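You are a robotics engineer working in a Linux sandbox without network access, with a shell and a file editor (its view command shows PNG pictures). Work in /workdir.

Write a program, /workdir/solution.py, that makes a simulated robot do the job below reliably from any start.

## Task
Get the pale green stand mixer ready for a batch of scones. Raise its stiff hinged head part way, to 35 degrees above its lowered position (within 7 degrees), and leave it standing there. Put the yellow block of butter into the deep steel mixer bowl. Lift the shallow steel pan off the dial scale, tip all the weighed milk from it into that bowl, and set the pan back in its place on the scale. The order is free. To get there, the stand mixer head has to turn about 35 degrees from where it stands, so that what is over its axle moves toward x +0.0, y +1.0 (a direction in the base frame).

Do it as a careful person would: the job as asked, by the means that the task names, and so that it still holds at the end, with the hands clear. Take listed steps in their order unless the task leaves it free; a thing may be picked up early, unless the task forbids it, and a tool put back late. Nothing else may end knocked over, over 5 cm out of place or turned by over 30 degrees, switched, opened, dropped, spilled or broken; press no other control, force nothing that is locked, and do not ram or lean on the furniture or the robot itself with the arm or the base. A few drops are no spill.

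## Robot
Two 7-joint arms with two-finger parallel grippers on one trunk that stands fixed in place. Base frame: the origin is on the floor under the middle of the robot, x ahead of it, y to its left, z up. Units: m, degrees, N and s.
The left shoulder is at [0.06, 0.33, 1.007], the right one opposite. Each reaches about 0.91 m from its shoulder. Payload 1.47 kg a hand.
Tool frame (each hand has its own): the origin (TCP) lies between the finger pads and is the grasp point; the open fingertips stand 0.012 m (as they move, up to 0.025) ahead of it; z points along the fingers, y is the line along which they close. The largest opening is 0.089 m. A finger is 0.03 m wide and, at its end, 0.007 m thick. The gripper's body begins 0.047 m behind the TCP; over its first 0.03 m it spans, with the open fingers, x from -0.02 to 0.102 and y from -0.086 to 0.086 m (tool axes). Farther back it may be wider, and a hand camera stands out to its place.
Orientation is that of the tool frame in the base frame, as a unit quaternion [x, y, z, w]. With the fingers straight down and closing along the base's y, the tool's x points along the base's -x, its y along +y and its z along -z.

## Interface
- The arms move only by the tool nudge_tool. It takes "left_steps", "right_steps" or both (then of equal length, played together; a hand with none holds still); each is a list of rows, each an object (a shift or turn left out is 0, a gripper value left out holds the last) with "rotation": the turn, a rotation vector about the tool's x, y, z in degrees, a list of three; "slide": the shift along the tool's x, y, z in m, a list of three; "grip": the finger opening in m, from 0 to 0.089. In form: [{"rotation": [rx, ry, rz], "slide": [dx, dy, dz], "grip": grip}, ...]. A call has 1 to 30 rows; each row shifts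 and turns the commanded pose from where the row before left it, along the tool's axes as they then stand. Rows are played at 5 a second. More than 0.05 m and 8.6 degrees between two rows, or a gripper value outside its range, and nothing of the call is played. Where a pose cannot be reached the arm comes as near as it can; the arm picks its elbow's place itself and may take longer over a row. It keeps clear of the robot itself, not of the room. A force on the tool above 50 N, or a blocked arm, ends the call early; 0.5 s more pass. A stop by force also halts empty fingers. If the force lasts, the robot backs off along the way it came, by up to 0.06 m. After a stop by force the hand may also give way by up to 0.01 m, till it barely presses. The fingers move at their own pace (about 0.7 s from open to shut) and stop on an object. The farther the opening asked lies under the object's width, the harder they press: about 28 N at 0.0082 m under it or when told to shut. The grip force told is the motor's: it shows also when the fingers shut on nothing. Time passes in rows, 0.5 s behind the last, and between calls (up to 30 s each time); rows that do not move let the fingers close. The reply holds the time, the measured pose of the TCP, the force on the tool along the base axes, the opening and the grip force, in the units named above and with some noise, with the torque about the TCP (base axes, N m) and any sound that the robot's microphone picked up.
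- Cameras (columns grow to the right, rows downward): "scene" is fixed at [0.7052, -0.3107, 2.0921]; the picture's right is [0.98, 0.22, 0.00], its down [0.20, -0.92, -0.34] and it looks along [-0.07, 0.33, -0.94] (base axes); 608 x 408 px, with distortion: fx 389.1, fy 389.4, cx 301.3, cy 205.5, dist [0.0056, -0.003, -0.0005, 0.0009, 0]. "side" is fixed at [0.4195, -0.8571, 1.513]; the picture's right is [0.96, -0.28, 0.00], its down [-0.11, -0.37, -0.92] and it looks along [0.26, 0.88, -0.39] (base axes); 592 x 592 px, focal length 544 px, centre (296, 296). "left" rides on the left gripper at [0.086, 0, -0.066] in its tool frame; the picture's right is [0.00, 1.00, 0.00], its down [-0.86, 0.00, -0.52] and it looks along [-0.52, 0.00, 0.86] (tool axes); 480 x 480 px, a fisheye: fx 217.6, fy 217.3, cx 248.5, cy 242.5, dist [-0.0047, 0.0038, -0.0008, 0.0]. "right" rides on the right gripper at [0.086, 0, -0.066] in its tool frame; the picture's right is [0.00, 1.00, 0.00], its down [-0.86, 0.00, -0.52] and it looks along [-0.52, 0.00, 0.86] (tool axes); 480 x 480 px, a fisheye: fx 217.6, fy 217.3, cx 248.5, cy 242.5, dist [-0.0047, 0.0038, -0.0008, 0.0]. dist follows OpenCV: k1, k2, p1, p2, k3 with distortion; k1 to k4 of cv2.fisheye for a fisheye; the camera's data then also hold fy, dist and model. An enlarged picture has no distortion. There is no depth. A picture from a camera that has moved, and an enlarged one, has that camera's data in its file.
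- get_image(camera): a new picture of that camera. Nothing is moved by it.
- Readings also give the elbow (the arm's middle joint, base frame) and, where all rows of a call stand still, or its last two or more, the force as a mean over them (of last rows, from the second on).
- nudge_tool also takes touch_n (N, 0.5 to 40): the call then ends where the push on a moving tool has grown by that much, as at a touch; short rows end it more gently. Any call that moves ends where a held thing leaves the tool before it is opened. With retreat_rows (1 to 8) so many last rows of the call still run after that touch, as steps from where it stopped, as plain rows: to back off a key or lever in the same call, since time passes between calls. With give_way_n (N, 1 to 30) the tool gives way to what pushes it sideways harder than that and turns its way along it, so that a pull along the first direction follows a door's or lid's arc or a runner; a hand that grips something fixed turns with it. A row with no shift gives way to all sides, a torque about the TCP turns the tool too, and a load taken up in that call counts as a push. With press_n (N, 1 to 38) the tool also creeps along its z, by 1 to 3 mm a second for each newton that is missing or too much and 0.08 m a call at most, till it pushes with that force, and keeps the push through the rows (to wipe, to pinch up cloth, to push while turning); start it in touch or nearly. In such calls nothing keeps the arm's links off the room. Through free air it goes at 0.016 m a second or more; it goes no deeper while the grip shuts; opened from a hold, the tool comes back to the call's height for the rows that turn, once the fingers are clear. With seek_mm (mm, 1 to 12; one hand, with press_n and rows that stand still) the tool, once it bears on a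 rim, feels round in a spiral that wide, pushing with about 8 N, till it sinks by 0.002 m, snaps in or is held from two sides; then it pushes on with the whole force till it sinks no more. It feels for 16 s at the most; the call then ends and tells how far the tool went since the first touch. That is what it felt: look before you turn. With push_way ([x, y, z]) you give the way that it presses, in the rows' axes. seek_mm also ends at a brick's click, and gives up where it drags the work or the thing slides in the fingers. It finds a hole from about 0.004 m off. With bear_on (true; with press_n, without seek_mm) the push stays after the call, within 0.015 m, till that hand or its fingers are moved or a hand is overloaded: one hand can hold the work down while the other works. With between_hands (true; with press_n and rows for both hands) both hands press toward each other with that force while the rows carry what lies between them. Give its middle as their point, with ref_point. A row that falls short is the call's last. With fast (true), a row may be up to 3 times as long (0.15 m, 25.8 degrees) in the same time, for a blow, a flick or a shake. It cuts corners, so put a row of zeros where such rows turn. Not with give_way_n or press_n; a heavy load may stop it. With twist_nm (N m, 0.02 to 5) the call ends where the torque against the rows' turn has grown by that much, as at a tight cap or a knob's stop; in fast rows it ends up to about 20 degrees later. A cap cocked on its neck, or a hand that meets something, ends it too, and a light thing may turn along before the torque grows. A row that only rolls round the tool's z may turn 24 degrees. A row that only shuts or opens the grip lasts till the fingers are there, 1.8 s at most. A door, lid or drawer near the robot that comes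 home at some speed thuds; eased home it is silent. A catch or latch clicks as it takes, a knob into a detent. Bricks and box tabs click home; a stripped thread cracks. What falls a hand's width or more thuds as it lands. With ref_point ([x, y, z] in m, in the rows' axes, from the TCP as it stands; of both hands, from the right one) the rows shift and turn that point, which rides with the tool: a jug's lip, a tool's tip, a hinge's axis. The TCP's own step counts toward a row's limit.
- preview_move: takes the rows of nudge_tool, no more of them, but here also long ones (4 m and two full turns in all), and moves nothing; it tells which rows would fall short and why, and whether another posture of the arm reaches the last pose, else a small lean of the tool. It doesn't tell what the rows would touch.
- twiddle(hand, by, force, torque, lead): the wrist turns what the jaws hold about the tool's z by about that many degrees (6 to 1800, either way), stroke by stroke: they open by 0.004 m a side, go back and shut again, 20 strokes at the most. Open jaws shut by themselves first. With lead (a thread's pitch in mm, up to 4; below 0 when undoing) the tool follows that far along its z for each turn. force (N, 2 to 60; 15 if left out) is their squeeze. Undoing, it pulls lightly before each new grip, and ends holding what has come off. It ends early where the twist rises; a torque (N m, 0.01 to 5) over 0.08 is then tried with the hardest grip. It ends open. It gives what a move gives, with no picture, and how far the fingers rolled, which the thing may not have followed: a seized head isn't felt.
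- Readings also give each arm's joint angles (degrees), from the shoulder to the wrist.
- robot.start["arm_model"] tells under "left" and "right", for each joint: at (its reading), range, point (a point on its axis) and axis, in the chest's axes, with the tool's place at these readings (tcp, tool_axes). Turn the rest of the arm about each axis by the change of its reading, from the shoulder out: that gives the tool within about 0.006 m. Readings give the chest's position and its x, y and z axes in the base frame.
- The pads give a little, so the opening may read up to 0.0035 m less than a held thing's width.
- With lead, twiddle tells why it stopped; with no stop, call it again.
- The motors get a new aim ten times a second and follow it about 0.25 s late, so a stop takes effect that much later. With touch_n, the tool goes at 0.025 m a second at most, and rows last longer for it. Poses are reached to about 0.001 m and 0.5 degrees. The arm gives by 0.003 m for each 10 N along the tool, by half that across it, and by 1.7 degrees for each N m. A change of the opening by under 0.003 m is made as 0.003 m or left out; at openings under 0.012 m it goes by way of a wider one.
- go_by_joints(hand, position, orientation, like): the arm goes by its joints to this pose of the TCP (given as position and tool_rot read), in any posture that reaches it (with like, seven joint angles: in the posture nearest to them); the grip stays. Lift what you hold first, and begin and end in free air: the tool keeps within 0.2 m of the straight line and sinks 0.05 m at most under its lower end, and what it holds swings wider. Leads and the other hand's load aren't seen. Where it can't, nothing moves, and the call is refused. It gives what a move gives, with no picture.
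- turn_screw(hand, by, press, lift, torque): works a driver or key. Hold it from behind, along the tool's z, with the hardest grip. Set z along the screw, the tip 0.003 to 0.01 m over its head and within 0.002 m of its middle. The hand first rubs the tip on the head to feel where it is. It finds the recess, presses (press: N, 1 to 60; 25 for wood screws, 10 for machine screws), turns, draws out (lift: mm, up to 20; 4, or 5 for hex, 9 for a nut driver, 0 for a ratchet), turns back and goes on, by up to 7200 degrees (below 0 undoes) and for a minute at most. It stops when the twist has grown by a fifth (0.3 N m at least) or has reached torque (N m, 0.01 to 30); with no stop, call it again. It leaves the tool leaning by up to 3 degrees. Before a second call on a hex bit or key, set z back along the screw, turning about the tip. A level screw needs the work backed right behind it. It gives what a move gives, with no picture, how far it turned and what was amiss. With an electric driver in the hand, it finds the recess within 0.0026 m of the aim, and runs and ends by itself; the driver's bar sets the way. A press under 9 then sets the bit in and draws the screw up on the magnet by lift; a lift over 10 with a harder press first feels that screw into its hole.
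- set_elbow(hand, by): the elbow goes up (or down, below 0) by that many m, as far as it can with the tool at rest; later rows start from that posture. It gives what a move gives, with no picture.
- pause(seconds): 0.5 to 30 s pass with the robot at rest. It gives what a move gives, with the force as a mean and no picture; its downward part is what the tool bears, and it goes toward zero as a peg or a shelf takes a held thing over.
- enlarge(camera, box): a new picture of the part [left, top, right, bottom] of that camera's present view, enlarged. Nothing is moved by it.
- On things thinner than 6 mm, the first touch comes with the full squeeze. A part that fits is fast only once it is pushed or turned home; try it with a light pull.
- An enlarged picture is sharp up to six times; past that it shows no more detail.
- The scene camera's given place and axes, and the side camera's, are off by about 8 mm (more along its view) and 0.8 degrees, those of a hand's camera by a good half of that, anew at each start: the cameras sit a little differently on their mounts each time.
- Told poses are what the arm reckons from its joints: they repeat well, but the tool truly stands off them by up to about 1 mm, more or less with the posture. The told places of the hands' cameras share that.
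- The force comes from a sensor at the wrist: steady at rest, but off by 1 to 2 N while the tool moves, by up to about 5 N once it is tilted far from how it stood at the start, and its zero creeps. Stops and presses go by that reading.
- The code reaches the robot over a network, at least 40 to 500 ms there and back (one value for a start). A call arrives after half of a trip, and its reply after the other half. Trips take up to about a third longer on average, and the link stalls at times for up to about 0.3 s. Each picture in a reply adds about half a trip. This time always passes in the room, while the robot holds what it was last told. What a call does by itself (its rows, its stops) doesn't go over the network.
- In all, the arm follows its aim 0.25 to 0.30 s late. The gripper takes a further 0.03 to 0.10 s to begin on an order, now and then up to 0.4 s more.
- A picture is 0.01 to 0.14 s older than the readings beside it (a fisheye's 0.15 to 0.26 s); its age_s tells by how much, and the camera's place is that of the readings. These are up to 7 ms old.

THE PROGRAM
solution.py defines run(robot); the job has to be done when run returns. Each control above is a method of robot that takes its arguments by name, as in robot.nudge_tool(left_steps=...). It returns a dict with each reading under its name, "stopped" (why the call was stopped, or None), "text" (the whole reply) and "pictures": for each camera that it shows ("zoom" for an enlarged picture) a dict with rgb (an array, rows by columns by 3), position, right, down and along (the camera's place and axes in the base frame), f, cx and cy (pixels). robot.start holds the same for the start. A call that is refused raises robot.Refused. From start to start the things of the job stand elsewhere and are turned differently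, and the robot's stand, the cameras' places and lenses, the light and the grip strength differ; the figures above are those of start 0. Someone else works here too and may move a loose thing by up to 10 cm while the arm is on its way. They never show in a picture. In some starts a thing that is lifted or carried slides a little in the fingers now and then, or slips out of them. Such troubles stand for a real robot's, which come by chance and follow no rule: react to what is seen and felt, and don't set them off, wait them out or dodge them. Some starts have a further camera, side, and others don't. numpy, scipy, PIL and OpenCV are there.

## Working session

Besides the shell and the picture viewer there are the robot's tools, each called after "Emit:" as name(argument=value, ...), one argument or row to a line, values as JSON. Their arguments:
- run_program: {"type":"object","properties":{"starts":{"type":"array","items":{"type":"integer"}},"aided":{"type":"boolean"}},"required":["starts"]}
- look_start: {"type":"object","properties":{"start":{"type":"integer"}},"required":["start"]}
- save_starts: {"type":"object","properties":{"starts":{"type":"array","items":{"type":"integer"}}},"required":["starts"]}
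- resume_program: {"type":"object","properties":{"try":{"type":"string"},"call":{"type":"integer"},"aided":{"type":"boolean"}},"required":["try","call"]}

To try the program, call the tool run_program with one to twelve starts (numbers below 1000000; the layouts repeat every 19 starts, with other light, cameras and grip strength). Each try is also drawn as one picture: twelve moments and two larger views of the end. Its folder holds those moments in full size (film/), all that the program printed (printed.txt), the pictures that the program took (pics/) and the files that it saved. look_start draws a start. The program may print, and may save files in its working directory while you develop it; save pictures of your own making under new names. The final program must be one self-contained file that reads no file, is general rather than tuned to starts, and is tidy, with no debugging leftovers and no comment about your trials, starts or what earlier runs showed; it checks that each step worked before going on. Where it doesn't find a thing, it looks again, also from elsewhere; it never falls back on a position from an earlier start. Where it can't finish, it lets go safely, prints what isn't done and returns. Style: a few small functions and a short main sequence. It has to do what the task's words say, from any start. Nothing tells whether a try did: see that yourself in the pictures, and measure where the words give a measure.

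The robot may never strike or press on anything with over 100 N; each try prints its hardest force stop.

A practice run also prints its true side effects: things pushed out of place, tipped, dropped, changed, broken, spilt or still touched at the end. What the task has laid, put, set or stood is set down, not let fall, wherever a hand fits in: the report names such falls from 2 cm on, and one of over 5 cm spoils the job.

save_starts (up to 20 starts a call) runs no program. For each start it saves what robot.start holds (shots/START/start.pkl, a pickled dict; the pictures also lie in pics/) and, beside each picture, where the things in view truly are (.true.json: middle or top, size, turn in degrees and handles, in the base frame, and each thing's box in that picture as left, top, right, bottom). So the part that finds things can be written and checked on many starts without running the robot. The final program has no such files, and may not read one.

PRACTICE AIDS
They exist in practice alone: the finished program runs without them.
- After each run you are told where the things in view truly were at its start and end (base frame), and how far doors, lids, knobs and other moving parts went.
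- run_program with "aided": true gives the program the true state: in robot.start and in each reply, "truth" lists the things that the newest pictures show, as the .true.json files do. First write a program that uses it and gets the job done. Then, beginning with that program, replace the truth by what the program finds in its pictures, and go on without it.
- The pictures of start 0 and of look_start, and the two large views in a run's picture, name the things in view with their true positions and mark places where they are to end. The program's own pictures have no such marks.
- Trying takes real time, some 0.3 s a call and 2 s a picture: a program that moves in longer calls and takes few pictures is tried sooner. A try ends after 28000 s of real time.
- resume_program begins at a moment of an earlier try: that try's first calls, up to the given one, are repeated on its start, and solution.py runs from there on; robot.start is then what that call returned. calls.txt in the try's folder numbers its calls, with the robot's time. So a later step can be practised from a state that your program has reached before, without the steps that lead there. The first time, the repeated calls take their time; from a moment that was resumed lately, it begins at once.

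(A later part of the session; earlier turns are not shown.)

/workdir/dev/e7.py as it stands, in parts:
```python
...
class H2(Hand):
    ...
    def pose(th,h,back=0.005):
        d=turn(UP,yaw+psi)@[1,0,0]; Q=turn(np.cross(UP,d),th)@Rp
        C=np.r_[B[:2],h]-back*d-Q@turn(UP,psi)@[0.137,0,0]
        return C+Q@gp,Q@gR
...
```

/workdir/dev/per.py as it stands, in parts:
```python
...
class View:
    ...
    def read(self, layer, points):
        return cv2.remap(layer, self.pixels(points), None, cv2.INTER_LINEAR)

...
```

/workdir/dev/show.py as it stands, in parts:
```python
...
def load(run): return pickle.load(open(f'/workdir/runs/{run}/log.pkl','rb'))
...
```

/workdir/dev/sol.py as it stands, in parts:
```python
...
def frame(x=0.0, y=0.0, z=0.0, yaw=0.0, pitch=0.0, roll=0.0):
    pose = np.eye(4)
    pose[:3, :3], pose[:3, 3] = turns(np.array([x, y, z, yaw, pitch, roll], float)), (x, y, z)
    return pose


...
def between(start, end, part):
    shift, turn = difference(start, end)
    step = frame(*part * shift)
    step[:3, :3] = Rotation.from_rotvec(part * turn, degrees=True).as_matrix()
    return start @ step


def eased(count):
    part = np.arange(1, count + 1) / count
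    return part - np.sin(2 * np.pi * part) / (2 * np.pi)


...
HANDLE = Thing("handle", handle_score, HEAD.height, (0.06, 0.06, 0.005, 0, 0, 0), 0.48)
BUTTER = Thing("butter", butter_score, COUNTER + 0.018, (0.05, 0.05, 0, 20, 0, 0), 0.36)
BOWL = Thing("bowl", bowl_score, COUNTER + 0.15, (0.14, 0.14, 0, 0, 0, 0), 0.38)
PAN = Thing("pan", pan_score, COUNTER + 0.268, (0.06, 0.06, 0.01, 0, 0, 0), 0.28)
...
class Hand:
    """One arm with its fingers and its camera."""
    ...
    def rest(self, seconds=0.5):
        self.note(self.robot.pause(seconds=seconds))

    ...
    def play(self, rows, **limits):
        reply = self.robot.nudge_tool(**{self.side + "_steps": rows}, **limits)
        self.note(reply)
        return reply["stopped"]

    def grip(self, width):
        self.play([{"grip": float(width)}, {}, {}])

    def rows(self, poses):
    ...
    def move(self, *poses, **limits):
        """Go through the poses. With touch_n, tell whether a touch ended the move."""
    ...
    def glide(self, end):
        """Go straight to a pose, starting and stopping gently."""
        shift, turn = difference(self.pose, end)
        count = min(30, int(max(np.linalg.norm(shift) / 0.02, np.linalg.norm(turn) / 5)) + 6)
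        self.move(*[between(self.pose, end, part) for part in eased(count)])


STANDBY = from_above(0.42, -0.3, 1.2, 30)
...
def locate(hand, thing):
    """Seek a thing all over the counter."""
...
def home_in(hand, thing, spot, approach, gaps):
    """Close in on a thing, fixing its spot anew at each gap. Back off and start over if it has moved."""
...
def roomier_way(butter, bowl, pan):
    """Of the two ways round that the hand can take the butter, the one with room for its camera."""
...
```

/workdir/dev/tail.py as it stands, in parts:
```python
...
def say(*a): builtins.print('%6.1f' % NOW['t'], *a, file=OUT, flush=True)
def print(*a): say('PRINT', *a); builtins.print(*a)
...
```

View /workdir/v/a.png

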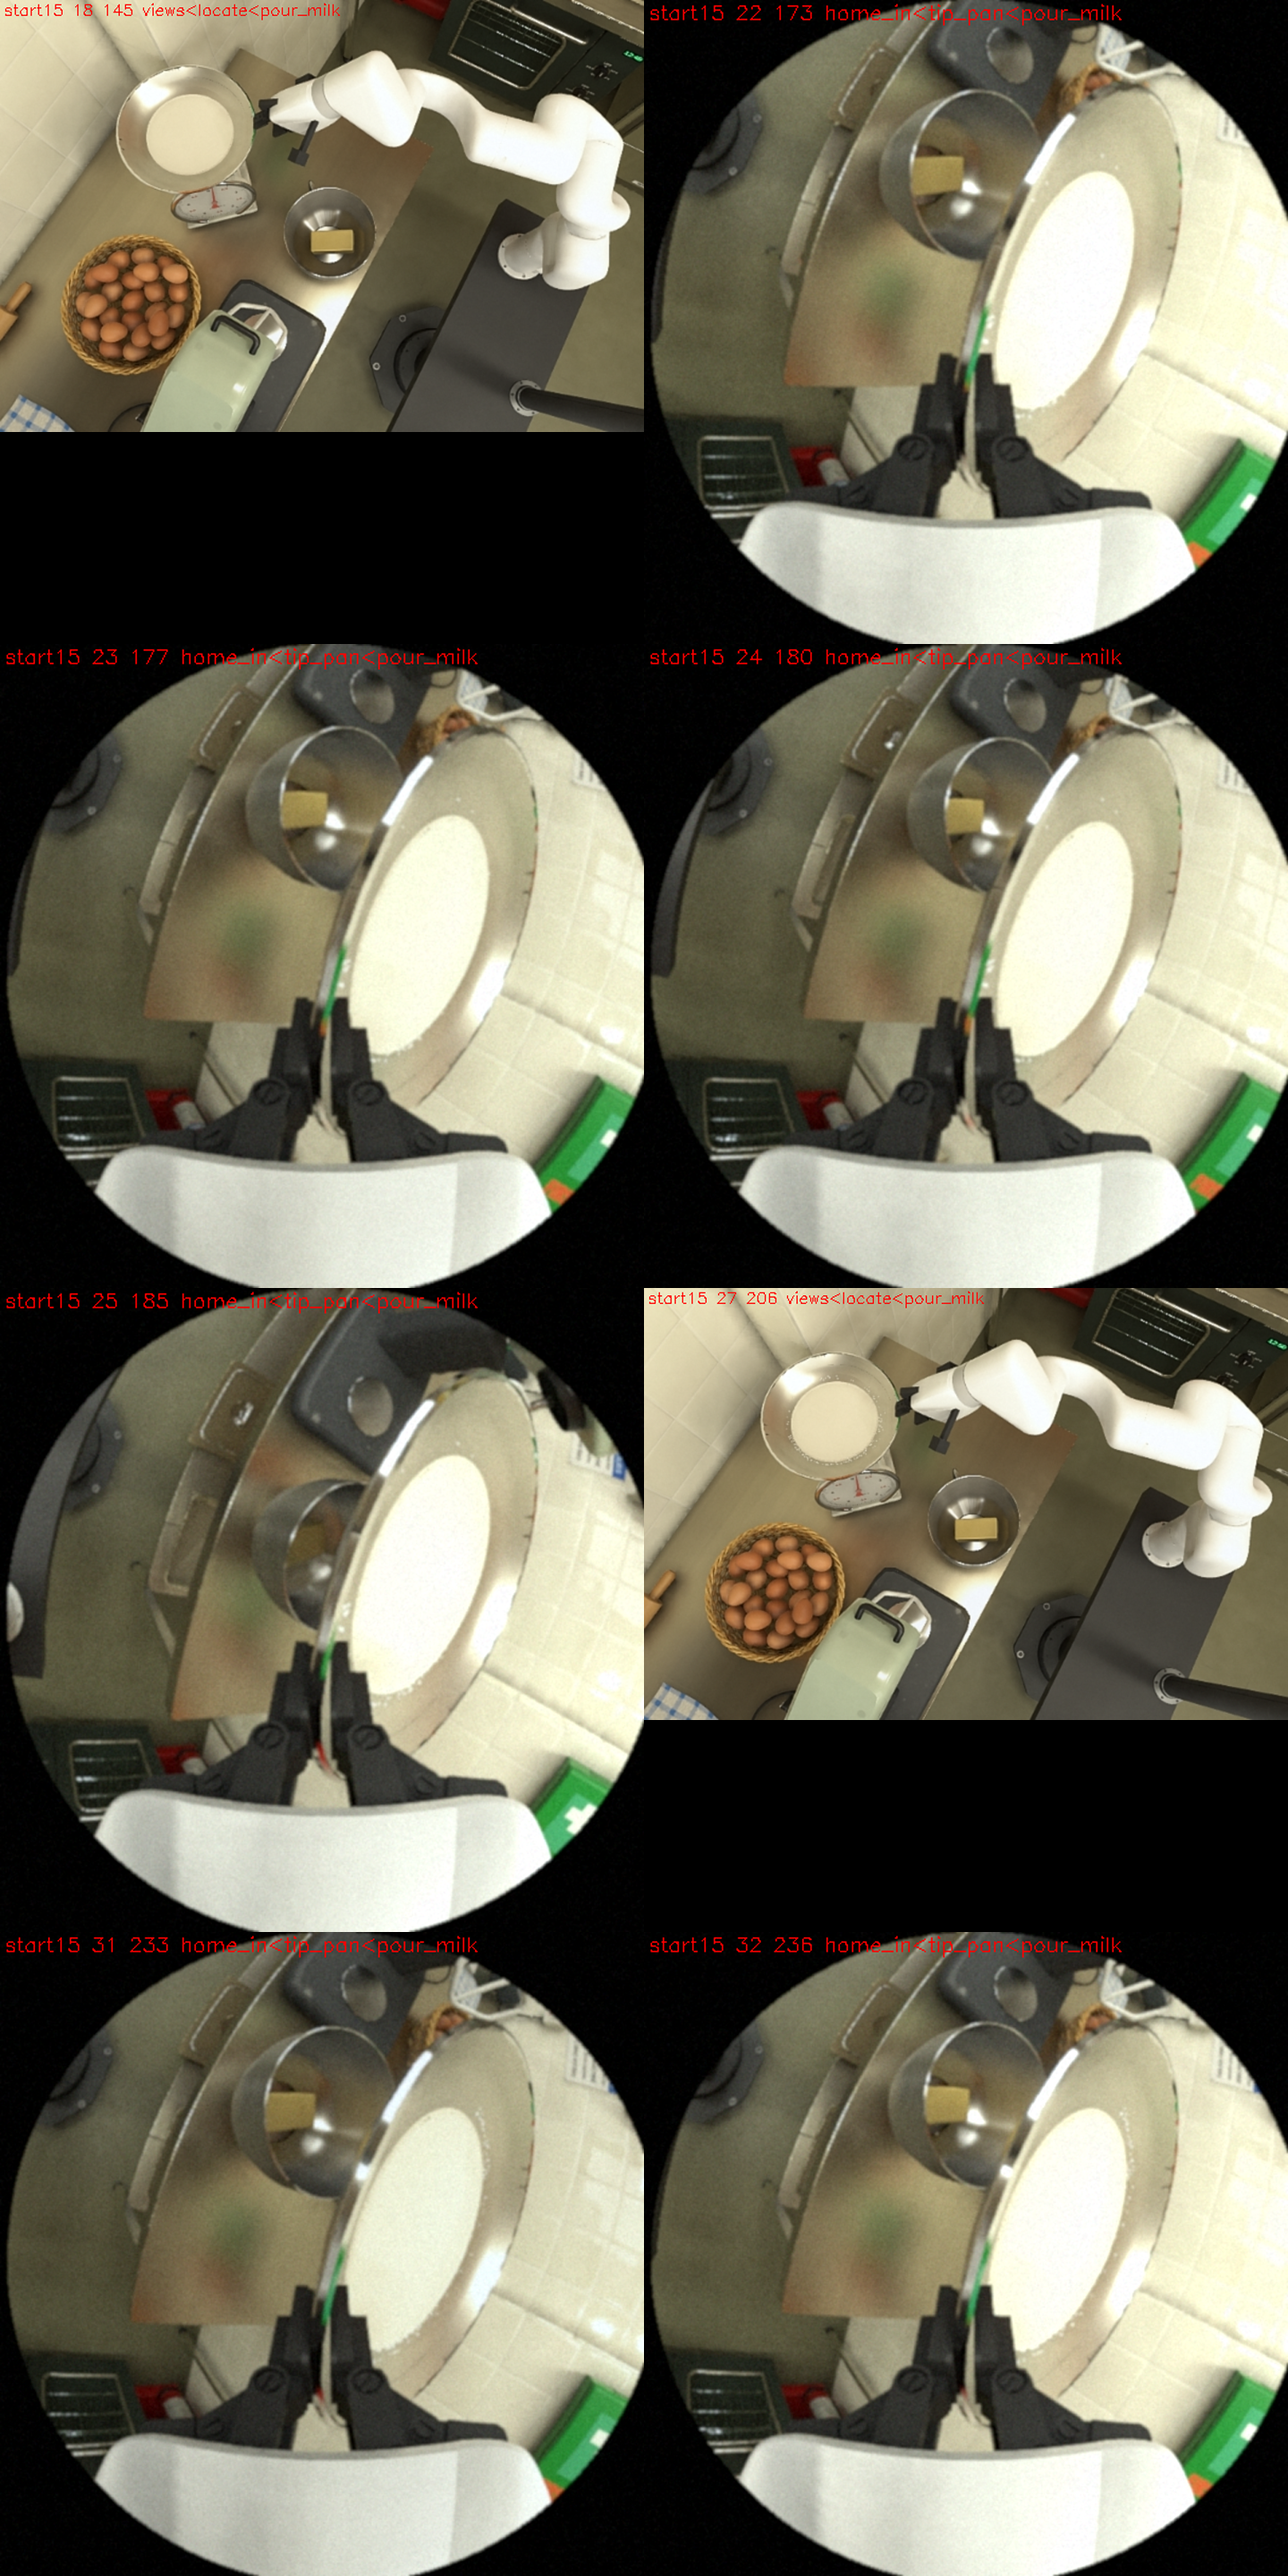

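```bash
cd /workdir && ls runs/008_start14 runs/009_start14; cat runs/008_start14/printed.txt | cut -c1-220 | sed -n 1,60p | grep -n -i -E "bowl|butter" | head -20; python3 - <<'EOF'
import pickle,numpy as np
for run in ('008_start14','009_start14'):
  try:
    L=pickle.load(open(f'/workdir/runs/{run}/log.pkl','rb'))
    for e in L:
        T=e['truth']
        print(run,e['tag'],np.round(e['p'],3),[(T[n]['centre'],T[n]['yaw'],T[n].get('tilt')) for n in('mixer bowl','butter') if n in T])
  except Exception as x: print(x)
EOF
```

```text
runs/008_start14:
calls.txt
film
film.png
log.pkl
out.txt
pics
printed.txt
solution.py

runs/009_start14:
calls.txt
film
film.png
out.txt
pics
printed.txt
solution.py
008_start14 L0 [0.327 0.331 1.229] [([0.501, -0.064, 0.975], -3.0, 0), ([0.456, -0.321, 0.918], -115.0, 0)]
008_start14 L1 [0.441 0.085 1.229] [([0.501, -0.064, 0.975], -3.0, 0), ([0.456, -0.321, 0.918], -115.0, 0)]
008_start14 L2 [0.481 0.113 1.188] [([0.501, -0.064, 0.975], -3.0, 0), ([0.456, -0.321, 0.918], -115.0, 0)]
008_start14 L3 [0.531 0.15  1.189] [([0.501, -0.064, 0.975], -3.0, 0), ([0.456, -0.321, 0.918], -115.0, 0)]
008_start14 L4 [0.482 0.207 1.373] [([0.501, -0.064, 0.975], -3.0, 0), ([0.456, -0.321, 0.918], -115.0, 0)]
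008_start14 S1 [0.328 0.33  1.23 ] [([0.501, -0.064, 0.975], -3.0, 0), ([0.456, -0.321, 0.918], -115.0, 0)]
008_start14 R0 [ 0.327 -0.33   1.229] [([0.501, -0.064, 0.975], -3.0, 0), ([0.456, -0.321, 0.918], -115.0, 0)]
008_start14 R1 [ 0.42 -0.3   1.2 ] [([0.501, -0.064, 0.975], -3.0, 0), ([0.456, -0.321, 0.918], -115.0, 0)]
008_start14 Rb0.17 [ 0.45  -0.335  1.096] [([0.501, -0.064, 0.975], -3.0, 0), ([0.456, -0.321, 0.918], -115.0, 0)]
008_start14 Rb0.07 [ 0.45  -0.335  0.997] [([0.501, -0.064, 0.975], -3.0, 0), ([0.456, -0.321, 0.918], -115.0, 0)]
008_start14 Rb0.07 [ 0.45  -0.334  0.995] [([0.501, -0.064, 0.975], -3.0, 0), ([0.456, -0.321, 0.918], -115.0, 0)]
008_start14 Rheld0 [ 0.449 -0.335  0.926] [([0.501, -0.064, 0.975], -3.0, 0), ([0.456, -0.321, 0.918], -115.0, 0)]
008_start14 Rheld1 [ 0.45  -0.334  1.12 ] [([0.501, -0.064, 0.975], -3.0, 0), ([0.455, -0.321, 0.918], -115.0, 0)]
008_start14 Rbowl1.16 [ 0.462 -0.076  1.161] [([0.501, -0.064, 0.975], -3.0, 0), ([0.455, -0.321, 0.918], -115.0, 0)]
008_start14 Rbowl1.10 [ 0.463 -0.075  1.1  ] [([0.525, -0.118, 0.975], -4.0, 0), ([0.455, -0.321, 0.918], -115.0, 0)]
008_start14 Rin [ 0.463 -0.076  0.954] [([0.518, -0.097, 0.989], 13.0, 44), ([0.455, -0.321, 0.918], -115.0, 0)]
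008_start14 Rout [ 0.462 -0.075  1.159] [([0.579, -0.098, 0.975], 13.0, 43), ([0.455, -0.321, 0.918], -115.0, 0)]
008_start14 Rp0 [ 0.698 -0.138  1.305] [([0.631, -0.149, 0.972], 52.0, 43), ([0.455, -0.321, 0.918], -115.0, 0)]
008_start14 Zp0 [ 0.698 -0.138  1.305] [([0.631, -0.148, 0.972], 51.0, 43), ([0.455, -0.321, 0.918], -115.0, 0)]
008_start14 Rp1 [ 0.723 -0.124  1.205] [([0.631, -0.144, 0.971], 50.0, 43), ([0.455, -0.321, 0.918], -115.0, 0)]
008_start14 Rp2 [ 0.758 -0.103  1.162] [([0.631, -0.144, 0.971], 50.0, 43), ([0.455, -0.321, 0.918], -115.0, 0)]
008_start14 Rp3 [ 0.758 -0.104  1.202] [([0.631, -0.144, 0.971], 50.0, 43), ([0.455, -0.321, 0.918], -115.0, 0)]
008_start14 Zp3 [ 0.758 -0.104  1.202] [([0.631, -0.144, 0.971], 50.0, 43), ([0.455, -0.321, 0.918], -115.0, 0)]
008_start14 Rp4 [ 0.494 -0.365  1.193] [([0.631, -0.144, 0.971], 50.0, 43), ([0.455, -0.321, 0.918], -115.0, 0)]
008_start14 S4 [ 0.494 -0.365  1.193] [([0.631, -0.144, 0.971], 50.0, 43), ([0.455, -0.321, 0.918], -115.0, 0)]
008_start14 Rp5 [ 0.493 -0.364  1.142] [([0.631, -0.145, 0.971], 50.0, 44), ([0.455, -0.321, 0.918], -115.0, 0)]
008_start14 S5 [ 0.493 -0.364  1.142] [([0.631, -0.145, 0.971], 50.0, 44), ([0.455, -0.321, 0.918], -115.0, 0)]
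008_start14 Rp6 [ 0.504 -0.236  1.266] [([0.633, -0.136, 0.972], 51.0, 42), ([0.455, -0.321, 0.918], -115.0, 0)]
008_start14 Rp7 [ 0.758 -0.103  1.202] [([0.636, -0.137, 0.971], 53.0, 43), ([0.455, -0.321, 0.918], -115.0, 0)]
008_start14 Zp7 [ 0.758 -0.103  1.202] [([0.636, -0.137, 0.971], 53.0, 43), ([0.455, -0.321, 0.918], -115.0, 0)]
008_start14 Rp8 [ 0.698 -0.139  1.234] [([0.636, -0.137, 0.971], 53.0, 43), ([0.455, -0.321, 0.918], -115.0, 0)]
008_start14 S9 [ 0.4   -0.33   1.249] [([0.636, -0.137, 0.971], 53.0, 43), ([0.455, -0.321, 0.918], -115.0, 0)]
[Errno 2] No such file or directory: '/workdir/runs/009_start14/log.pkl'
```

```bash
cd /workdir && cat > dev/x2.py <<'EOF'

def run(robot):
    hand = Hand(robot, "right")
    bowl, butter, pan = (locate(hand, thing) for thing in (BOWL, BUTTER, PAN))
    butter[3] = roomier_way(butter, bowl, pan)
    hand.glide(STANDBY)
    butter = home_in(hand, BUTTER, butter, over_butter, (0.19, 0.04, 0))
    base = hand.pose
    def rel():
        t = NOW['truth']['butter']; return ((np.array(t['centre']) - hand.pose[:3, 3]) @ hand.pose[:3, :3] * 1000).round(1), t['tilt'], t['size']
    for target in np.arange(0.054, 0.0485, -0.0005):
        for w in (0.0093, 0.0062, 0.0031, 0): st = hand.play([{"grip": float(target + w)}, {}, {}])
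        a = hand.width, hand.squeeze, st; hand.rest(1)
        say('EXP %.4f' % target, a, hand.width, hand.squeeze, rel())
        if target > 0.0519:
            st = hand.play(hand.rows([between(base, frame(z=0.015) @ base, p) for p in eased(5)] + [between(frame(z=0.015) @ base, frame(0.02, 0, 0.015) @ base, p) for p in (.5, 1, .5, 0)]))
            hand.rest(2); say('EXP    lifted', st, hand.width, hand.squeeze, hand.load, rel())
            hand.move(base, touch_n=3)
            hand.grip(0.07); hand.move(base)
    hand.grip(0.07)
EOF
cat dev/sol.py dev/x2.py dev/tail.py > solution.py
```

```text
(no output)
```

Emit:
run_program(
  starts=[15,17,8],
  aided=true,
)

```text
start 15: the program ran to its end; ended at 176 s after 107 calls; force stops 0; side effects: butter broken; picture: runs/014_start15/film.png
truly, at the start (base frame, m): stand mixer head middle [0.544, 0.28, 1.186], turned to -0.0 degrees (shut 0.0, open 50.0); butter middle [0.516, -0.324, 0.918], turned -132.0 degrees; mixer bowl middle [0.537, -0.08, 0.975], turned -41.0 degrees; scale pan middle [0.872, -0.088, 1.147], turned -180.0 degrees; stand mixer speed dial middle [0.617, 0.355, 1.189], turned to 0.0 degrees (shut 0.0, open 120.0); stand mixer beater middle [0.545, 0.2, 1.032], turned to 0.0 degrees (shut 0.0, open 180.0); stand mixer middle [0.545, 0.27, 1.013], turned 0.0 degrees
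truly, at the end (base frame, m): stand mixer head middle [0.544, 0.28, 1.186], turned to -0.0 degrees (shut 0.0, open 50.0); butter middle [0.544, -0.363, 0.918], turned -127.0 degrees; mixer bowl middle [0.537, -0.08, 0.975], turned -41.0 degrees; scale pan middle [0.872, -0.088, 1.147], turned -180.0 degrees; stand mixer speed dial middle [0.617, 0.355, 1.189], turned to 0.0 degrees (shut 0.0, open 120.0); stand mixer beater middle [0.545, 0.2, 1.032], turned to 0.0 degrees (shut 0.0, open 180.0); stand mixer middle [0.545, 0.27, 1.013], turned 0.0 degrees; dial scale middle [0.851, -0.067, 0.998], turned -135.0 degrees
truly, parts that move: stand mixer head turns from 0 (shut) to 50 (open) degrees: -0 at the start, -0 to -0 on the way, -0 at the end; stand mixer speed dial turns from 0 (shut) to 120 (open) degrees: 0 at the start, 0 to 0 on the way, 0 at the end; stand mixer beater turns from 0 (shut) to 180 (open) degrees: 0 at the start, 0 to 0 on the way, 0 at the end; dial scale cradle slides from -2 (shut) to 16 (open) mm: 0.4 at the start, 0.4 to 0.4 on the way, 0.4 at the end; dial scale needle turns from -60 (shut) to 380 (open) degrees: 9 at the start, 9 to 9 on the way, 9 at the end

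start 17: the program crashed; ended at 31 s after 14 calls; force stops 0; side effects: none; picture: runs/014_start17/film.png
truly, at the start (base frame, m): stand mixer head middle [0.544, 0.38, 1.186], turned to -0.0 degrees (shut 0.0, open 50.0); butter middle [0.496, -0.195, 0.918], turned -161.0 degrees; mixer bowl middle [0.524, 0.006, 0.975], turned -101.0 degrees; scale pan middle [0.872, 0.012, 1.147], turned -180.0 degrees; stand mixer beater middle [0.545, 0.3, 1.032], turned to 0.0 degrees (shut 0.0, open 180.0); stand mixer speed dial middle [0.617, 0.455, 1.189], turned to 0.0 degrees (shut 0.0, open 120.0); stand mixer middle [0.545, 0.37, 1.013], turned 0.0 degrees
truly, at the end (base frame, m): stand mixer head middle [0.544, 0.38, 1.186], turned to -0.0 degrees (shut 0.0, open 50.0); butter middle [0.483, -0.261, 0.918], turned -163.0 degrees; mixer bowl middle [0.524, 0.006, 0.975], turned -101.0 degrees; scale pan middle [0.872, 0.012, 1.147], turned -180.0 degrees; stand mixer beater middle [0.545, 0.3, 1.032], turned to 0.0 degrees (shut 0.0, open 180.0); stand mixer speed dial middle [0.617, 0.455, 1.189], turned to 0.0 degrees (shut 0.0, open 120.0); stand mixer middle [0.545, 0.37, 1.013], turned 0.0 degrees; dial scale cradle middle [0.872, 0.012, 1.12], slid to 0.0004 (shut -0.002, open 0.016)
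truly, parts that move: stand mixer head turns from 0 (shut) to 50 (open) degrees: -0 at the start, -0 to -0 on the way, -0 at the end; stand mixer beater turns from 0 (shut) to 180 (open) degrees: 0 at the start, 0 to 0 on the way, 0 at the end; stand mixer speed dial turns from 0 (shut) to 120 (open) degrees: 0 at the start, 0 to 0 on the way, 0 at the end; dial scale cradle slides from -2 (shut) to 16 (open) mm: 0.4 at the start, 0.4 to 0.4 on the way, 0.4 at the end
Traceback (most recent call last):
  File "solution.py", line 688, in run
    try: _run(Spy(robot))
         ~~~~^^^^^^^^^^^^
  File "solution.py", line 618, in run
    butter = home_in(hand, BUTTER, butter, over_butter, (0.19, 0.04, 0))
  File "solution.py", line 337, in home_in
    raise Trouble(f"the {thing.name} is not where it was")
<run_path>.Trouble: the butter is not where it was

start 8: the program ran to its end; ended at 150 s after 96 calls; force stops 0; side effects: none; picture: runs/014_start8/film.png
truly, at the start (base frame, m): stand mixer head middle [0.544, 0.28, 1.186], turned to -0.0 degrees (shut 0.0, open 50.0); butter middle [0.718, -0.283, 0.918], turned -101.0 degrees; mixer bowl middle [0.524, -0.136, 0.975], turned 87.0 degrees; scale pan middle [0.872, -0.088, 1.147], turned -180.0 degrees; stand mixer speed dial middle [0.617, 0.355, 1.189], turned to 0.0 degrees (shut 0.0, open 120.0); stand mixer beater middle [0.545, 0.2, 1.032], turned to 0.0 degrees (shut 0.0, open 180.0); stand mixer middle [0.545, 0.27, 1.013], turned 0.0 degrees
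truly, at the end (base frame, m): stand mixer head middle [0.544, 0.28, 1.186], turned to -0.0 degrees (shut 0.0, open 50.0); butter middle [0.718, -0.284, 0.918], turned -102.0 degrees; mixer bowl middle [0.524, -0.136, 0.975], turned 87.0 degrees; scale pan middle [0.872, -0.088, 1.147], turned -180.0 degrees; dial scale middle [0.851, -0.067, 0.998], turned -135.0 degrees; stand mixer speed dial middle [0.617, 0.355, 1.189], turned to 0.0 degrees (shut 0.0, open 120.0); dial scale cradle middle [0.872, -0.088, 1.12], slid to 0.0004 (shut -0.002, open 0.016); stand mixer beater middle [0.545, 0.2, 1.032], turned to 0.0 degrees (shut 0.0, open 180.0); stand mixer middle [0.545, 0.27, 1.013], turned 0.0 degrees
truly, parts that move: stand mixer head turns from 0 (shut) to 50 (open) degrees: -0 at the start, -0 to -0 on the way, -0 at the end; stand mixer speed dial turns from 0 (shut) to 120 (open) degrees: 0 at the start, 0 to 0 on the way, 0 at the end; stand mixer beater turns from 0 (shut) to 180 (open) degrees: 0 at the start, 0 to 0 on the way, 0 at the end; dial scale cradle slides from -2 (shut) to 16 (open) mm: 0.4 at the start, 0.4 to 0.4 on the way, 0.4 at the end
```

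```bash
cd /workdir && for d in runs/014_*; do echo $d; grep -E "EXP|Traceback|TROUBLE" $d/out.txt | cut -c1-190; done
```

```text
runs/014_start15
  57.5 EXP 0.0540 (0.0542, 1.2, None) 0.0542 0.7 (array([11.7,  1.4,  8.1]), 0, [0.1, 0.055, 0.036])
  62.7 EXP    lifted None 0.0542 1.1 -1.2 (array([11.2,  1. , 22.5]), 0, [0.1, 0.055, 0.036])
  73.6 EXP 0.0535 (0.0539, 1.6, None) 0.0539 1.5 (array([11.8,  0.4,  8.2]), 0, [0.1, 0.055, 0.036])
  78.9 EXP    lifted None 0.0539 1.6 1.2 (array([11.5,  0.7, 18.4]), 4, [0.1, 0.055, 0.036])
  90.0 EXP 0.0530 (0.0532, 3.2, None) 0.0532 3.3 (array([12.3,  0.6,  8.9]), 0, [0.1, 0.055, 0.036])
  95.2 EXP    lifted None 0.0528 2.9 1.4 (array([11.8, -0.2,  9. ]), 0, [0.1, 0.055, 0.036])
 106.1 EXP 0.0525 (0.0532, 2.8, None) 0.0532 3.4 (array([11.2,  0.6,  7.9]), 0, [0.1, 0.055, 0.036])
 111.3 EXP    lifted None 0.0532 2.4 1.4 (array([11.7,  0.2,  8. ]), 0, [0.1, 0.055, 0.036])
 122.5 EXP 0.0520 (0.0616, 0.1, 'stopped in row 3 (right hand): the held thing left the tool; the commanded pose is now the measured one') 0.0528 3.7 (array([12.4,  0.8,  8.8]), 0, [0.1, 0.0
 127.8 EXP    lifted None 0.0528 3.3 1.5 (array([11.8,  0.3,  8.3]), 0, [0.1, 0.055, 0.036])
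 139.0 EXP 0.0515 (0.0536, 0.1, 'stopped in row 3 (right hand): the held thing left the tool; the commanded pose is now the measured one') 0.0511 1.3 (array([13. ,  0.5,  7.5]), 0, [0.1, 0.0
 146.1 EXP 0.0510 (0.0511, 0.1, None) 0.0511 0.6 (array([13.1,  0.7,  7.4]), 0, [0.1, 0.055, 0.036])
 153.3 EXP 0.0505 (0.0508, 1.2, None) 0.0508 1.4 (array([13.1,  0.7,  7.4]), 0, [0.1, 0.055, 0.036])
 160.4 EXP 0.0500 (0.0504, 2.3, None) 0.0504 1.7 (array([13. ,  0.8,  7.4]), 0, [0.1, 0.055, 0.036])
 167.6 EXP 0.0495 (0.0497, 3.5, None) 0.0497 3.0 (array([13. ,  0.8,  7.7]), 0, [0.1, 0.055, 0.036])
 174.8 EXP 0.0490 (0.05, 3.0, None) 0.05 2.6 (array([13. ,  0.8,  7.9]), 0, [0.1, 0.055, 0.036])
runs/014_start17
  30.1 TROUBLE home_in the butter is not where it was
  30.1 Traceback (most recent call last):
runs/014_start8
  38.7 EXP 0.0540 (0.0544, 0.8, None) 0.0544 1.2 (array([13.2,  0.4,  7.9]), 0, [0.1, 0.055, 0.036])
  43.7 EXP    lifted None 0.0544 0.8 -0.3 (array([13.4, -0.3, 23. ]), 0, [0.1, 0.055, 0.036])
  53.6 EXP 0.0535 (0.054, 1.6, None) 0.054 1.9 (array([13.2, -0.4,  7.7]), 0, [0.1, 0.055, 0.036])
  58.5 EXP    lifted None 0.054 2.0 1.2 (array([14.1,  0. , 16.6]), 6, [0.1, 0.055, 0.036])
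  68.7 EXP 0.0530 (0.0536, 1.8, None) 0.0536 1.8 (array([14.2,  0.1,  8.3]), 0, [0.1, 0.055, 0.036])
  73.7 EXP    lifted None 0.0536 1.7 1.9 (array([14.4, -0.2,  9.9]), 4, [0.1, 0.055, 0.036])
  83.8 EXP 0.0525 (0.0527, 3.7, None) 0.0527 3.8 (array([14.2, -0.1,  8.2]), 0, [0.1, 0.055, 0.036])
  88.8 EXP    lifted None 0.0527 3.7 1.8 (array([14. , -0.2,  8.5]), 0, [0.1, 0.055, 0.036])
  98.9 EXP 0.0520 (0.0527, 4.7, None) 0.0527 4.6 (array([14.3,  0.5,  7.5]), 0, [0.1, 0.055, 0.036])
 103.8 EXP    lifted None 0.0525 4.0 1.5 (array([13.9,  0.3,  7.7]), 0, [0.1, 0.055, 0.036])
 114.3 EXP 0.0515 (0.0525, 4.3, None) 0.0525 4.4 (array([14.6,  0.3,  8.3]), 0, [0.1, 0.055, 0.036])
 121.4 EXP 0.0510 (0.0527, 4.1, None) 0.0527 4.7 (array([14.5,  0.4,  7.6]), 0, [0.1, 0.055, 0.036])
 128.7 EXP 0.0505 (0.0521, 6.3, None) 0.0521 6.2 (array([14.7,  0.3,  8. ]), 0, [0.1, 0.055, 0.036])
 135.4 EXP 0.0500 (0.0517, 8.0, None) 0.0517 8.3 (array([14.8,  0.3,  7.8]), 0, [0.1, 0.055, 0.036])
 142.2 EXP 0.0495 (0.0517, 8.9, None) 0.0517 9.1 (array([14.7,  0.5,  8.4]), 0, [0.1, 0.055, 0.036])
 148.9 EXP 0.0490 (0.0517, 9.2, None) 0.0517 9.4 (array([14.6,  0.4,  8. ]), 0, [0.1, 0.055, 0.036])
```

```bash
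cd /workdir && awk '$1>111 && $1<147' runs/014_start15/out.txt | sed -e 's/ q \[[^]]*\]//' | cut -c1-200; grep -E "SEE|\*\*" runs/014_start15/out.txt | head -14 | cut -c1-190; grep -E "SEE|\*\*|home_in" runs/014_start17/out.txt | sed -e 's/ q \[[^]]*\]//' | cut -c1-190
```

```text
 111.3 EXP    lifted None 0.0532 2.4 1.4 (array([11.7,  0.2,  8. ]), 0, [0.1, 0.055, 0.036])
 112.6     1  at [0.5364, -0.373, 0.9258] F [0.0, -0.2, -1.0] w 0.0532 3.4   
 114.1     3 0.07 at [0.5362, -0.373, 0.9258] F [0.2, -0.4, 0.6] w 0.07 0.0   
 115.0     1  at [0.5367, -0.3739, 0.9259] F [0.0, 0.3, 0.7] w 0.07 0.1   
 116.5     3 0.06129999999999999 at [0.5364, -0.3734, 0.926] F [0.1, 0.3, 0.4] w 0.0609 0.1   
 117.8     3 0.058199999999999995 at [0.5364, -0.3734, 0.9259] F [-0.1, 0.0, 0.7] w 0.0581 0.0   
 119.2     3 0.055099999999999996 at [0.5363, -0.3734, 0.9259] F [-0.2, 0.3, 0.7] w 0.0553 0.4   
 120.8     3 0.052 at [0.5366, -0.3734, 0.9263] F [0.3, -0.1, 0.5] w 0.0616 0.1 stopped in row 3 (right hand): the held thing left the tool; the commanded pose is now the measured one  
 122.5 EXP 0.0520 (0.0616, 0.1, 'stopped in row 3 (right hand): the held thing left the tool; the commanded pose is now the measured one') 0.0528 3.7 (array([12.4,  0.8,  8.8]), 0, [0.1, 0.055, 0.036]
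 125.0     9  at [0.5363, -0.3732, 0.9404] F [-0.1, -0.2, -1.4] w 0.0528 3.6   
 127.8 EXP    lifted None 0.0528 3.3 1.5 (array([11.8,  0.3,  8.3]), 0, [0.1, 0.055, 0.036])
 129.1     1  at [0.537, -0.3735, 0.9268] F [-0.3, 0.1, -0.1] w 0.0528 3.2   
 130.6     3 0.07 at [0.537, -0.3735, 0.9268] F [-0.4, -0.1, 0.4] w 0.07 0.1   
 131.5     1  at [0.5359, -0.3743, 0.9255] F [0.1, 0.4, 0.7] w 0.07 0.1   
 133.0     3 0.06079999999999999 at [0.5355, -0.373, 0.9256] F [0.1, 0.3, 0.5] w 0.0609 0.0   
 134.3     3 0.057699999999999994 at [0.5355, -0.373, 0.9256] F [-0.3, 0.2, 0.7] w 0.0581 0.1   
 135.7     3 0.054599999999999996 at [0.5358, -0.3732, 0.9259] F [0.9, -0.9, 1.4] w 0.0553 0.5   
 137.3     3 0.0515 at [0.5356, -0.373, 0.9252] F [0.0, -0.1, 0.6] w 0.0536 0.1 stopped in row 3 (right hand): the held thing left the tool; the commanded pose is now the measured one  
 139.0 EXP 0.0515 (0.0536, 0.1, 'stopped in row 3 (right hand): the held thing left the tool; the commanded pose is now the measured one') 0.0511 1.3 (array([13. ,  0.5,  7.5]), 0, [0.1, 0.055, 0.036]
 140.5     3 0.06029999999999999 at [0.5354, -0.3729, 0.9252] F [0.1, 0.0, 0.4] w 0.0598 0.1   
 141.8     3 0.057199999999999994 at [0.5355, -0.3729, 0.9252] F [0.0, -0.1, 0.7] w 0.057 0.0   
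 143.1     3 0.054099999999999995 at [0.5355, -0.3729, 0.9252] F [0.1, 0.0, 0.5] w 0.0539 0.1   
 144.4     3 0.051 at [0.5355, -0.373, 0.9253] F [0.5, -0.1, 0.8] w 0.0511 0.1   
 146.1 EXP 0.0510 (0.0511, 0.1, None) 0.0511 0.6 (array([13.1,  0.7,  7.4]), 0, [0.1, 0.055, 0.036])
   0.0 SEE locate bowl [ 0.522 -0.049  1.05   0.     0.     0.   ] err [-0.9 18.8  0.   0. ] score 0.67
   0.0 SEE locate butter [ 0.512 -0.304  0.918 46.574  0.     0.   ] err [-4.2 20.4  0.  -1.4] score 0.84
   0.0 SEE locate pan [ 0.865 -0.07   1.168  0.     0.     0.   ] err [-6.9 17.7  0.   0. ] score 0.69
  15.5 SEE find<home_in butter [ 0.515 -0.322  0.918 48.171  0.     0.   ] err [-1.   1.9  0.   0.2] score 0.66
  19.4 SEE find<home_in butter [ 0.515 -0.322  0.918 49.441  0.     0.   ] err [-1.1  2.2  0.   1.4] score 0.57
  26.8   ** butter world [ 0.516 -0.324  0.918] -> [ 0.545 -0.365  0.918] yaw -128.0 tilt 0 tcp [ 0.505 -0.333  0.966]
  28.0 SEE find<home_in butter [ 0.543 -0.362  0.918 52.774  0.     0.   ] err [-1.6  3.3  0.   0.8] score 0.58
  33.1 SEE find<home_in butter [ 0.544 -0.362  0.918 52.203  0.     0.   ] err [-1.2  2.7  0.   0.2] score 0.48
  37.2 SEE find<home_in butter [ 0.544 -0.363  0.918 52.119  0.     0.   ] err [-1.3  1.8  0.   0.1] score 0.62
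  45.7 SEE find<home_in butter [ 0.546 -0.361  0.918 52.863  0.     0.   ] err [0.6 3.6 0.  0.9] score 0.73
  49.7 SEE find<home_in butter [ 0.547 -0.361  0.918 52.238  0.     0.   ] err [1.7 4.1 0.  0.2] score 0.56
  76.2   ** butter world [ 0.544 -0.364  0.918] -> [ 0.545 -0.365  0.922] yaw -128.0 tilt 4 tcp [ 0.537 -0.374  0.94 ]
   0.0 SEE locate bowl [0.533 0.023 1.05  0.    0.    0.   ] err [ 5.6 -1.4  0.   0. ] score 0.64
   0.0 SEE locate butter [   0.491   -0.202    0.918 -161.819    0.       0.   ] err [-5.4 -7.2  0.  -0.8] score 0.76
   0.0 SEE locate pan [0.876 0.004 1.168 0.    0.    0.   ] err [ 3.9 -8.   0.   0. ] score 0.59
  14.8    home_in 12  at [0.4763, -0.2062, 1.117] F [-0.1, -0.3, -0.1] w 0.0887 0.1   
  16.1 SEE find<home_in butter [ 0.495 -0.194  0.918 19.511  0.     0.   ] err [-0.7  0.7  0.   0.5] score 0.67
  23.5   ** butter world [ 0.496 -0.195  0.918] -> [ 0.483 -0.261  0.918] yaw -163.0 tilt 0 tcp [ 0.482 -0.199  0.966]
  23.5    home_in 4  at [0.4817, -0.1992, 0.9658] F [0.1, 0.1, 0.1] w 0.0887 0.0   
  24.8 SEE find<home_in butter [ 0.475 -0.232  0.918 15.652  0.     0.   ] err [-8.3 28.5  0.  -1.3] score 0.26
  28.9    home_in 13  at [0.481, -0.1992, 1.1162] F [-0.1, -0.2, -0.2] w 0.0887 0.1   
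  30.1 SEE find<home_in butter [ 0.477 -0.244  0.918 15.988  0.     0.   ] err [-6.2 16.7  0.  -1. ] score 0.25
  30.1 TROUBLE home_in the butter is not where it was
    butter = home_in(hand, BUTTER, butter, over_butter, (0.19, 0.04, 0))
  File "solution.py", line 337, in home_in
```

```bash
cd /workdir && grep -l -i "left the tool" runs/00[2-9]*/{out,printed}.txt 2>/dev/null; grep -h -i -B3 -A2 "left the tool" runs/00[6-9]*/out.txt | cut -c1-210 | head -70
```

```text
runs/008_start11/out.txt
runs/008_start14/out.txt
runs/008_start15/out.txt
runs/008_start17/out.txt
runs/008_start18/out.txt
runs/008_start5/out.txt
runs/008_start7/out.txt
runs/008_start8/out.txt
 right t 35.8 [ 0.3586 -0.1178  0.9958] err 1.0 F [0.1 0.1 0.2] w 0.089 0.1 q [ 51 -22 -14 133  -5  68 -62]
 right t 39.4 [ 0.359  -0.1195  0.9263] err 0.9 F [0.8 0.  0.1] w 0.089 0.1 q [ 50 -18 -14 142  -5  56 -63]
right grip 0.0595 -> 0.0602 0.1 F [ 0.5 -0.1  0.2] T [0.01 0.08 0.  ]
STOPPED stopped in row 1 (right hand): the held thing left the tool; the commanded pose is now the measured one
right grip 0.0535 -> 0.0557 0.1 F [0.3 0.1 0.3] T [-0.02  0.04  0.  ]
right grip 0.0505 -> 0.0512 2.6 F [0.2 0.  0.8] T [-0.01  0.02  0.  ]
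--
 right t 33.2 [ 0.4502 -0.3342  0.9954] err 0.9 F [-0.2 -0.1  0. ] w 0.0889 0.0 q [ 32 -19 -30 129 -10  68 -57]
 right t 37.0 [ 0.4494 -0.3352  0.9264] err 0.8 F [-0.1 -0.2  0.3] w 0.0889 0.0 q [ 32 -15 -31 137  -9  56 -58]
right grip 0.0595 -> 0.0598 0.0 F [-0.1 -0.1  0.1] T [ 0.01 -0.02  0.01]
STOPPED stopped in row 1 (right hand): the held thing left the tool; the commanded pose is now the measured one
right grip 0.0535 -> 0.0536 0.0 F [ 0.  -0.2 -0.1] T [0.03 0.   0.01]
STOPPED stopped in row 1 (right hand): the held thing left the tool; the commanded pose is now the measured one
right grip 0.0505 -> 0.0508 0.0 F [-0.1 -0.3  0.1] T [ 0.04 -0.02  0.01]
lift right t 45.0 [ 0.4496 -0.3342  1.1204] err 0.6 F [-0.1 -0.2 -0.1] w 0.0508 0.1 q [ 31 -18 -26 108  -8  89 -58]
--
 right t 34.5 [ 0.5065 -0.3357  0.9952] err 1.1 F [0.4 0.2 0.4] w 0.0889 0.0 q [ 29  -6 -29 118  -3  67 -46]
 right t 38.2 [ 0.5049 -0.3351  0.9257] err 1.1 F [0.4 0.1 0.8] w 0.0889 0.1 q [ 28  -2 -29 126  -1  55 -48]
right grip 0.0595 -> 0.0598 0.0 F [ 0.2 -0.3  0.6] T [ 0.04  0.04 -0.01]
STOPPED stopped in row 1 (right hand): the held thing left the tool; the commanded pose is now the measured one
right grip 0.0535 -> 0.0536 0.1 F [0.1 0.1 0.4] T [-0.02  0.02  0.  ]
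right grip 0.0505 -> 0.0504 9.3 F [-0.4  0.3  1.4] T [-0.12  0.15 -0.02]
STOPPED stopped in row 1 (right hand): the held thing left the tool; the commanded pose is now the measured one
lift right t 43.0 [ 0.5051 -0.3352  0.9265] err 193.5 F [ 0.  -0.1  0.7] w 0.0511 2.2 q [ 28  -2 -29 126  -2  56 -48]
  ** t 47.6 butter world [ 0.516 -0.324  0.918] -> [ 0.487 -0.091  1.103] yaw -153.0 tilt 79 tcp [ 0.5028 -0.0789  1.1602]
--
bowl right t 47.6 [ 0.5028 -0.0789  1.1602] err 0.4 F [ 0.1  0.1 -1.1] w 0.0514 2.6 q [ 39  10 -11  73   2  97  -1]
  ** t 49.4 butter world [ 0.487 -0.091  1.103] -> [ 0.471 -0.014  1.04 ] yaw -142.0 tilt 65 tcp [ 0.4785 -0.007   1.1001]
  ** t 49.4 mixer bowl world [ 0.505 -0.009  0.975] -> [ 0.511 -0.015  0.977] yaw -66.0 tilt 6 tcp [ 0.4785 -0.007   1.1001]
STOPPED stopped in row 5 (right hand): the held thing left the tool; the commanded pose is now the measured one
bowl right t 49.4 [ 0.4785 -0.007   1.1001] err 0.6 F [ 0.1 -0.1 -1.8] w 0.0504 3.1 q [44 11 -7 81  1 88 -1]
  ** t 51.0 butter world [ 0.471 -0.014  1.04 ] -> [ 0.47  -0.014  0.96 ] yaw -142.0 tilt 67 tcp [ 0.4788 -0.0071  1.02  ]
--
 right t 36.3 [ 0.4819 -0.2004  0.9947] err 1.4 F [ 0.1  0.2 -0.1] w 0.0887 0.1 q [ 32  -6 -14 119  -2  67   0]
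 right t 40.1 [ 0.4822 -0.1992  0.9258] err 0.8 F [ 0.   0.2 -0.1] w 0.0887 0.0 q [ 31  -2 -14 127  -1  56  -1]
right grip 0.0595 -> 0.0601 0.0 F [0.  0.3 0. ] T [-0.05 -0.01  0.  ]
STOPPED stopped in row 1 (right hand): the held thing left the tool; the commanded pose is now the measured one
right grip 0.0535 -> 0.0555 0.0 F [ 0.1 -0.1 -0.1] T [ 0.02  0.   -0.01]
right grip 0.0505 -> 0.0521 4.0 F [-0.2 -0.3  0.4] T [ 0.01 -0.02  0.  ]
--
 right t 36.5 [ 0.506  -0.2071  0.9964] err 0.5 F [ 0.  -0.2  0.3] w 0.0888 0.1 q [ 27  -2 -11 115   0  68  47]
 right t 40.3 [ 0.5064 -0.2075  0.9251] err 1.0 F [-0.1  0.2  0.1] w 0.0888 0.1 q [ 26   2 -11 122   0  56  46]
right grip 0.0595 -> 0.06 0.2 F [0.  0.2 0.1] T [-0.04  0.    0.  ]
STOPPED stopped in row 1 (right hand): the held thing left the tool; the commanded pose is now the measured one
right grip 0.0535 -> 0.0536 0.0 F [-0.1  0.1  0.1] T [-0.02 -0.01  0.  ]
right grip 0.0505 -> 0.0515 4.8 F [0.4 0.3 1.2] T [ 0.02  0.05 -0.02]
--
 right t 37.1 [ 0.4774 -0.3249  0.9954] err 0.9 F [-0.2  0.   0.3] w 0.0887 0.0 q [ 23 -12 -21 124  -4  67  -6]
 right t 41.0 [ 0.4773 -0.327   0.9259] err 1.4 F [-0.1  0.   0.4] w 0.0887 0.1 q [ 22  -8 -22 132  -3  55  -7]
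right grip 0.0595 -> 0.0598 0.0 F [-0.2  0.   0. ] T [-0.01 -0.02  0.  ]
STOPPED stopped in row 1 (right hand): the held thing left the tool; the commanded pose is now the measured one
right grip 0.0535 -> 0.0537 0.0 F [-0.1  0.1  0.1] T [-0.03 -0.02  0.01]
right grip 0.0505 -> 0.052 3.8 F [-0.2  0.2  0.5] T [-0.04 -0.04  0.02]
--
 right t 33.0 [ 0.4403 -0.2838  0.9957] err 0.6 F [ 0.3 -0.1  0.1] w 0.089 0.1 q [ 36 -20 -26 130  -9  68 -55]
 right t 36.7 [ 0.4394 -0.2847  0.9258] err 0.8 F [ 0.5 -0.3  0.1] w 0.089 0.2 q [ 36 -16 -27 138  -9  56 -56]
right grip 0.0595 -> 0.0602 0.1 F [ 0.6 -0.3 -0.1] T [0.04 0.1  0.  ]
STOPPED stopped in row 1 (right hand): the held thing left the tool; the commanded pose is now the measured one
right grip 0.0535 -> 0.0538 0.0 F [ 0.4 -0.5 -0.1] T [0.07 0.07 0.  ]
right grip 0.0505 -> 0.0515 2.3 F [ 0.5 -0.6  0.3] T [0.07 0.09 0.  ]
--
 right t 33.4 [ 0.7155 -0.2978  0.9951] err 1.0 F [0.1 0.4 0.4] w 0.0888 0.1 q [ 18  44 -30  53  20  87 -85]
 right t 37.0 [ 0.715  -0.2978  0.9262] err 0.3 F [ 0.1  0.2 -0.1] w 0.0888 0.0 q [ 22  44 -32  66  22  76 -87]
right grip 0.0595 -> 0.0601 0.1 F [0.4 0.3 0.2] T [-0.04  0.05  0.  ]
STOPPED stopped in row 1 (right hand): the held thing left the tool; the commanded pose is now the measured one
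right grip 0.0535 -> 0.0561 0.0 F [-0.1  0.   0.2] T [ 0.   -0.01  0.  ]
right grip 0.0505 -> 0.0508 8.9 F [0.3 0.  0.1] T [-0.03  0.   -0.01]
STOPPED stopped in row 2 (right hand): the held thing left the tool; the commanded pose is now the measured one
lift right t 40.9 [ 0.7147 -0.298   0.9275] err 192.5 F [-0.1  0.6  0.2] w 0.0512 2.1 q [ 22  44 -32  66  22  76 -87]
  ** t 45.2 butter world [ 0.718 -0.283  0.918] -> [ 0.516 -0.157  1.129] yaw -159.0 tilt 27 tcp [ 0.5011 -0.1623  1.1591]
```

```bash
cd /workdir && python3 - <<'EOF'
s=open('dev/sol.py').read()
def rep(a,b):
    global s
    assert s.count(a)==1,(a,s.count(a)); s=s.replace(a,b)
rep("(0.05, 0.05, 0, 20, 0, 0), 0.36)","(0.12, 0.12, 0, 25, 0, 0), 0.36)")
open('dev/sol.py','w').write(s)
EOF
cat > dev/x2.py <<'EOF'

def run(robot):
    hand = Hand(robot, "right")
    bowl, butter, pan = (locate(hand, thing) for thing in (BOWL, BUTTER, PAN))
    butter[3] = roomier_way(butter, bowl, pan)
    hand.glide(STANDBY)
    butter = home_in(hand, BUTTER, butter, over_butter, (0.19, 0.04, 0))
    for target in np.arange(0.053, 0.0499, -0.0005):
      out = []
      for rep in range(2):
        for w in (0.0093, 0.0062, 0.0031, 0):
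            p = hand.width, hand.squeeze
            st = hand.play([{"grip": float(target + w)}, {}, {}])
        a = hand.width, hand.squeeze; hand.rest(0.5)
        out.append((p, a, (hand.width, hand.squeeze), 'STOP' * bool(st)))
      say('EXP %.4f' % target, *out)
      if hand.squeeze < 1.5 and target < .052: break
    hand.grip(0.07)
EOF
cat dev/sol.py dev/x2.py dev/tail.py > solution.py
```

```text
(no output)
```

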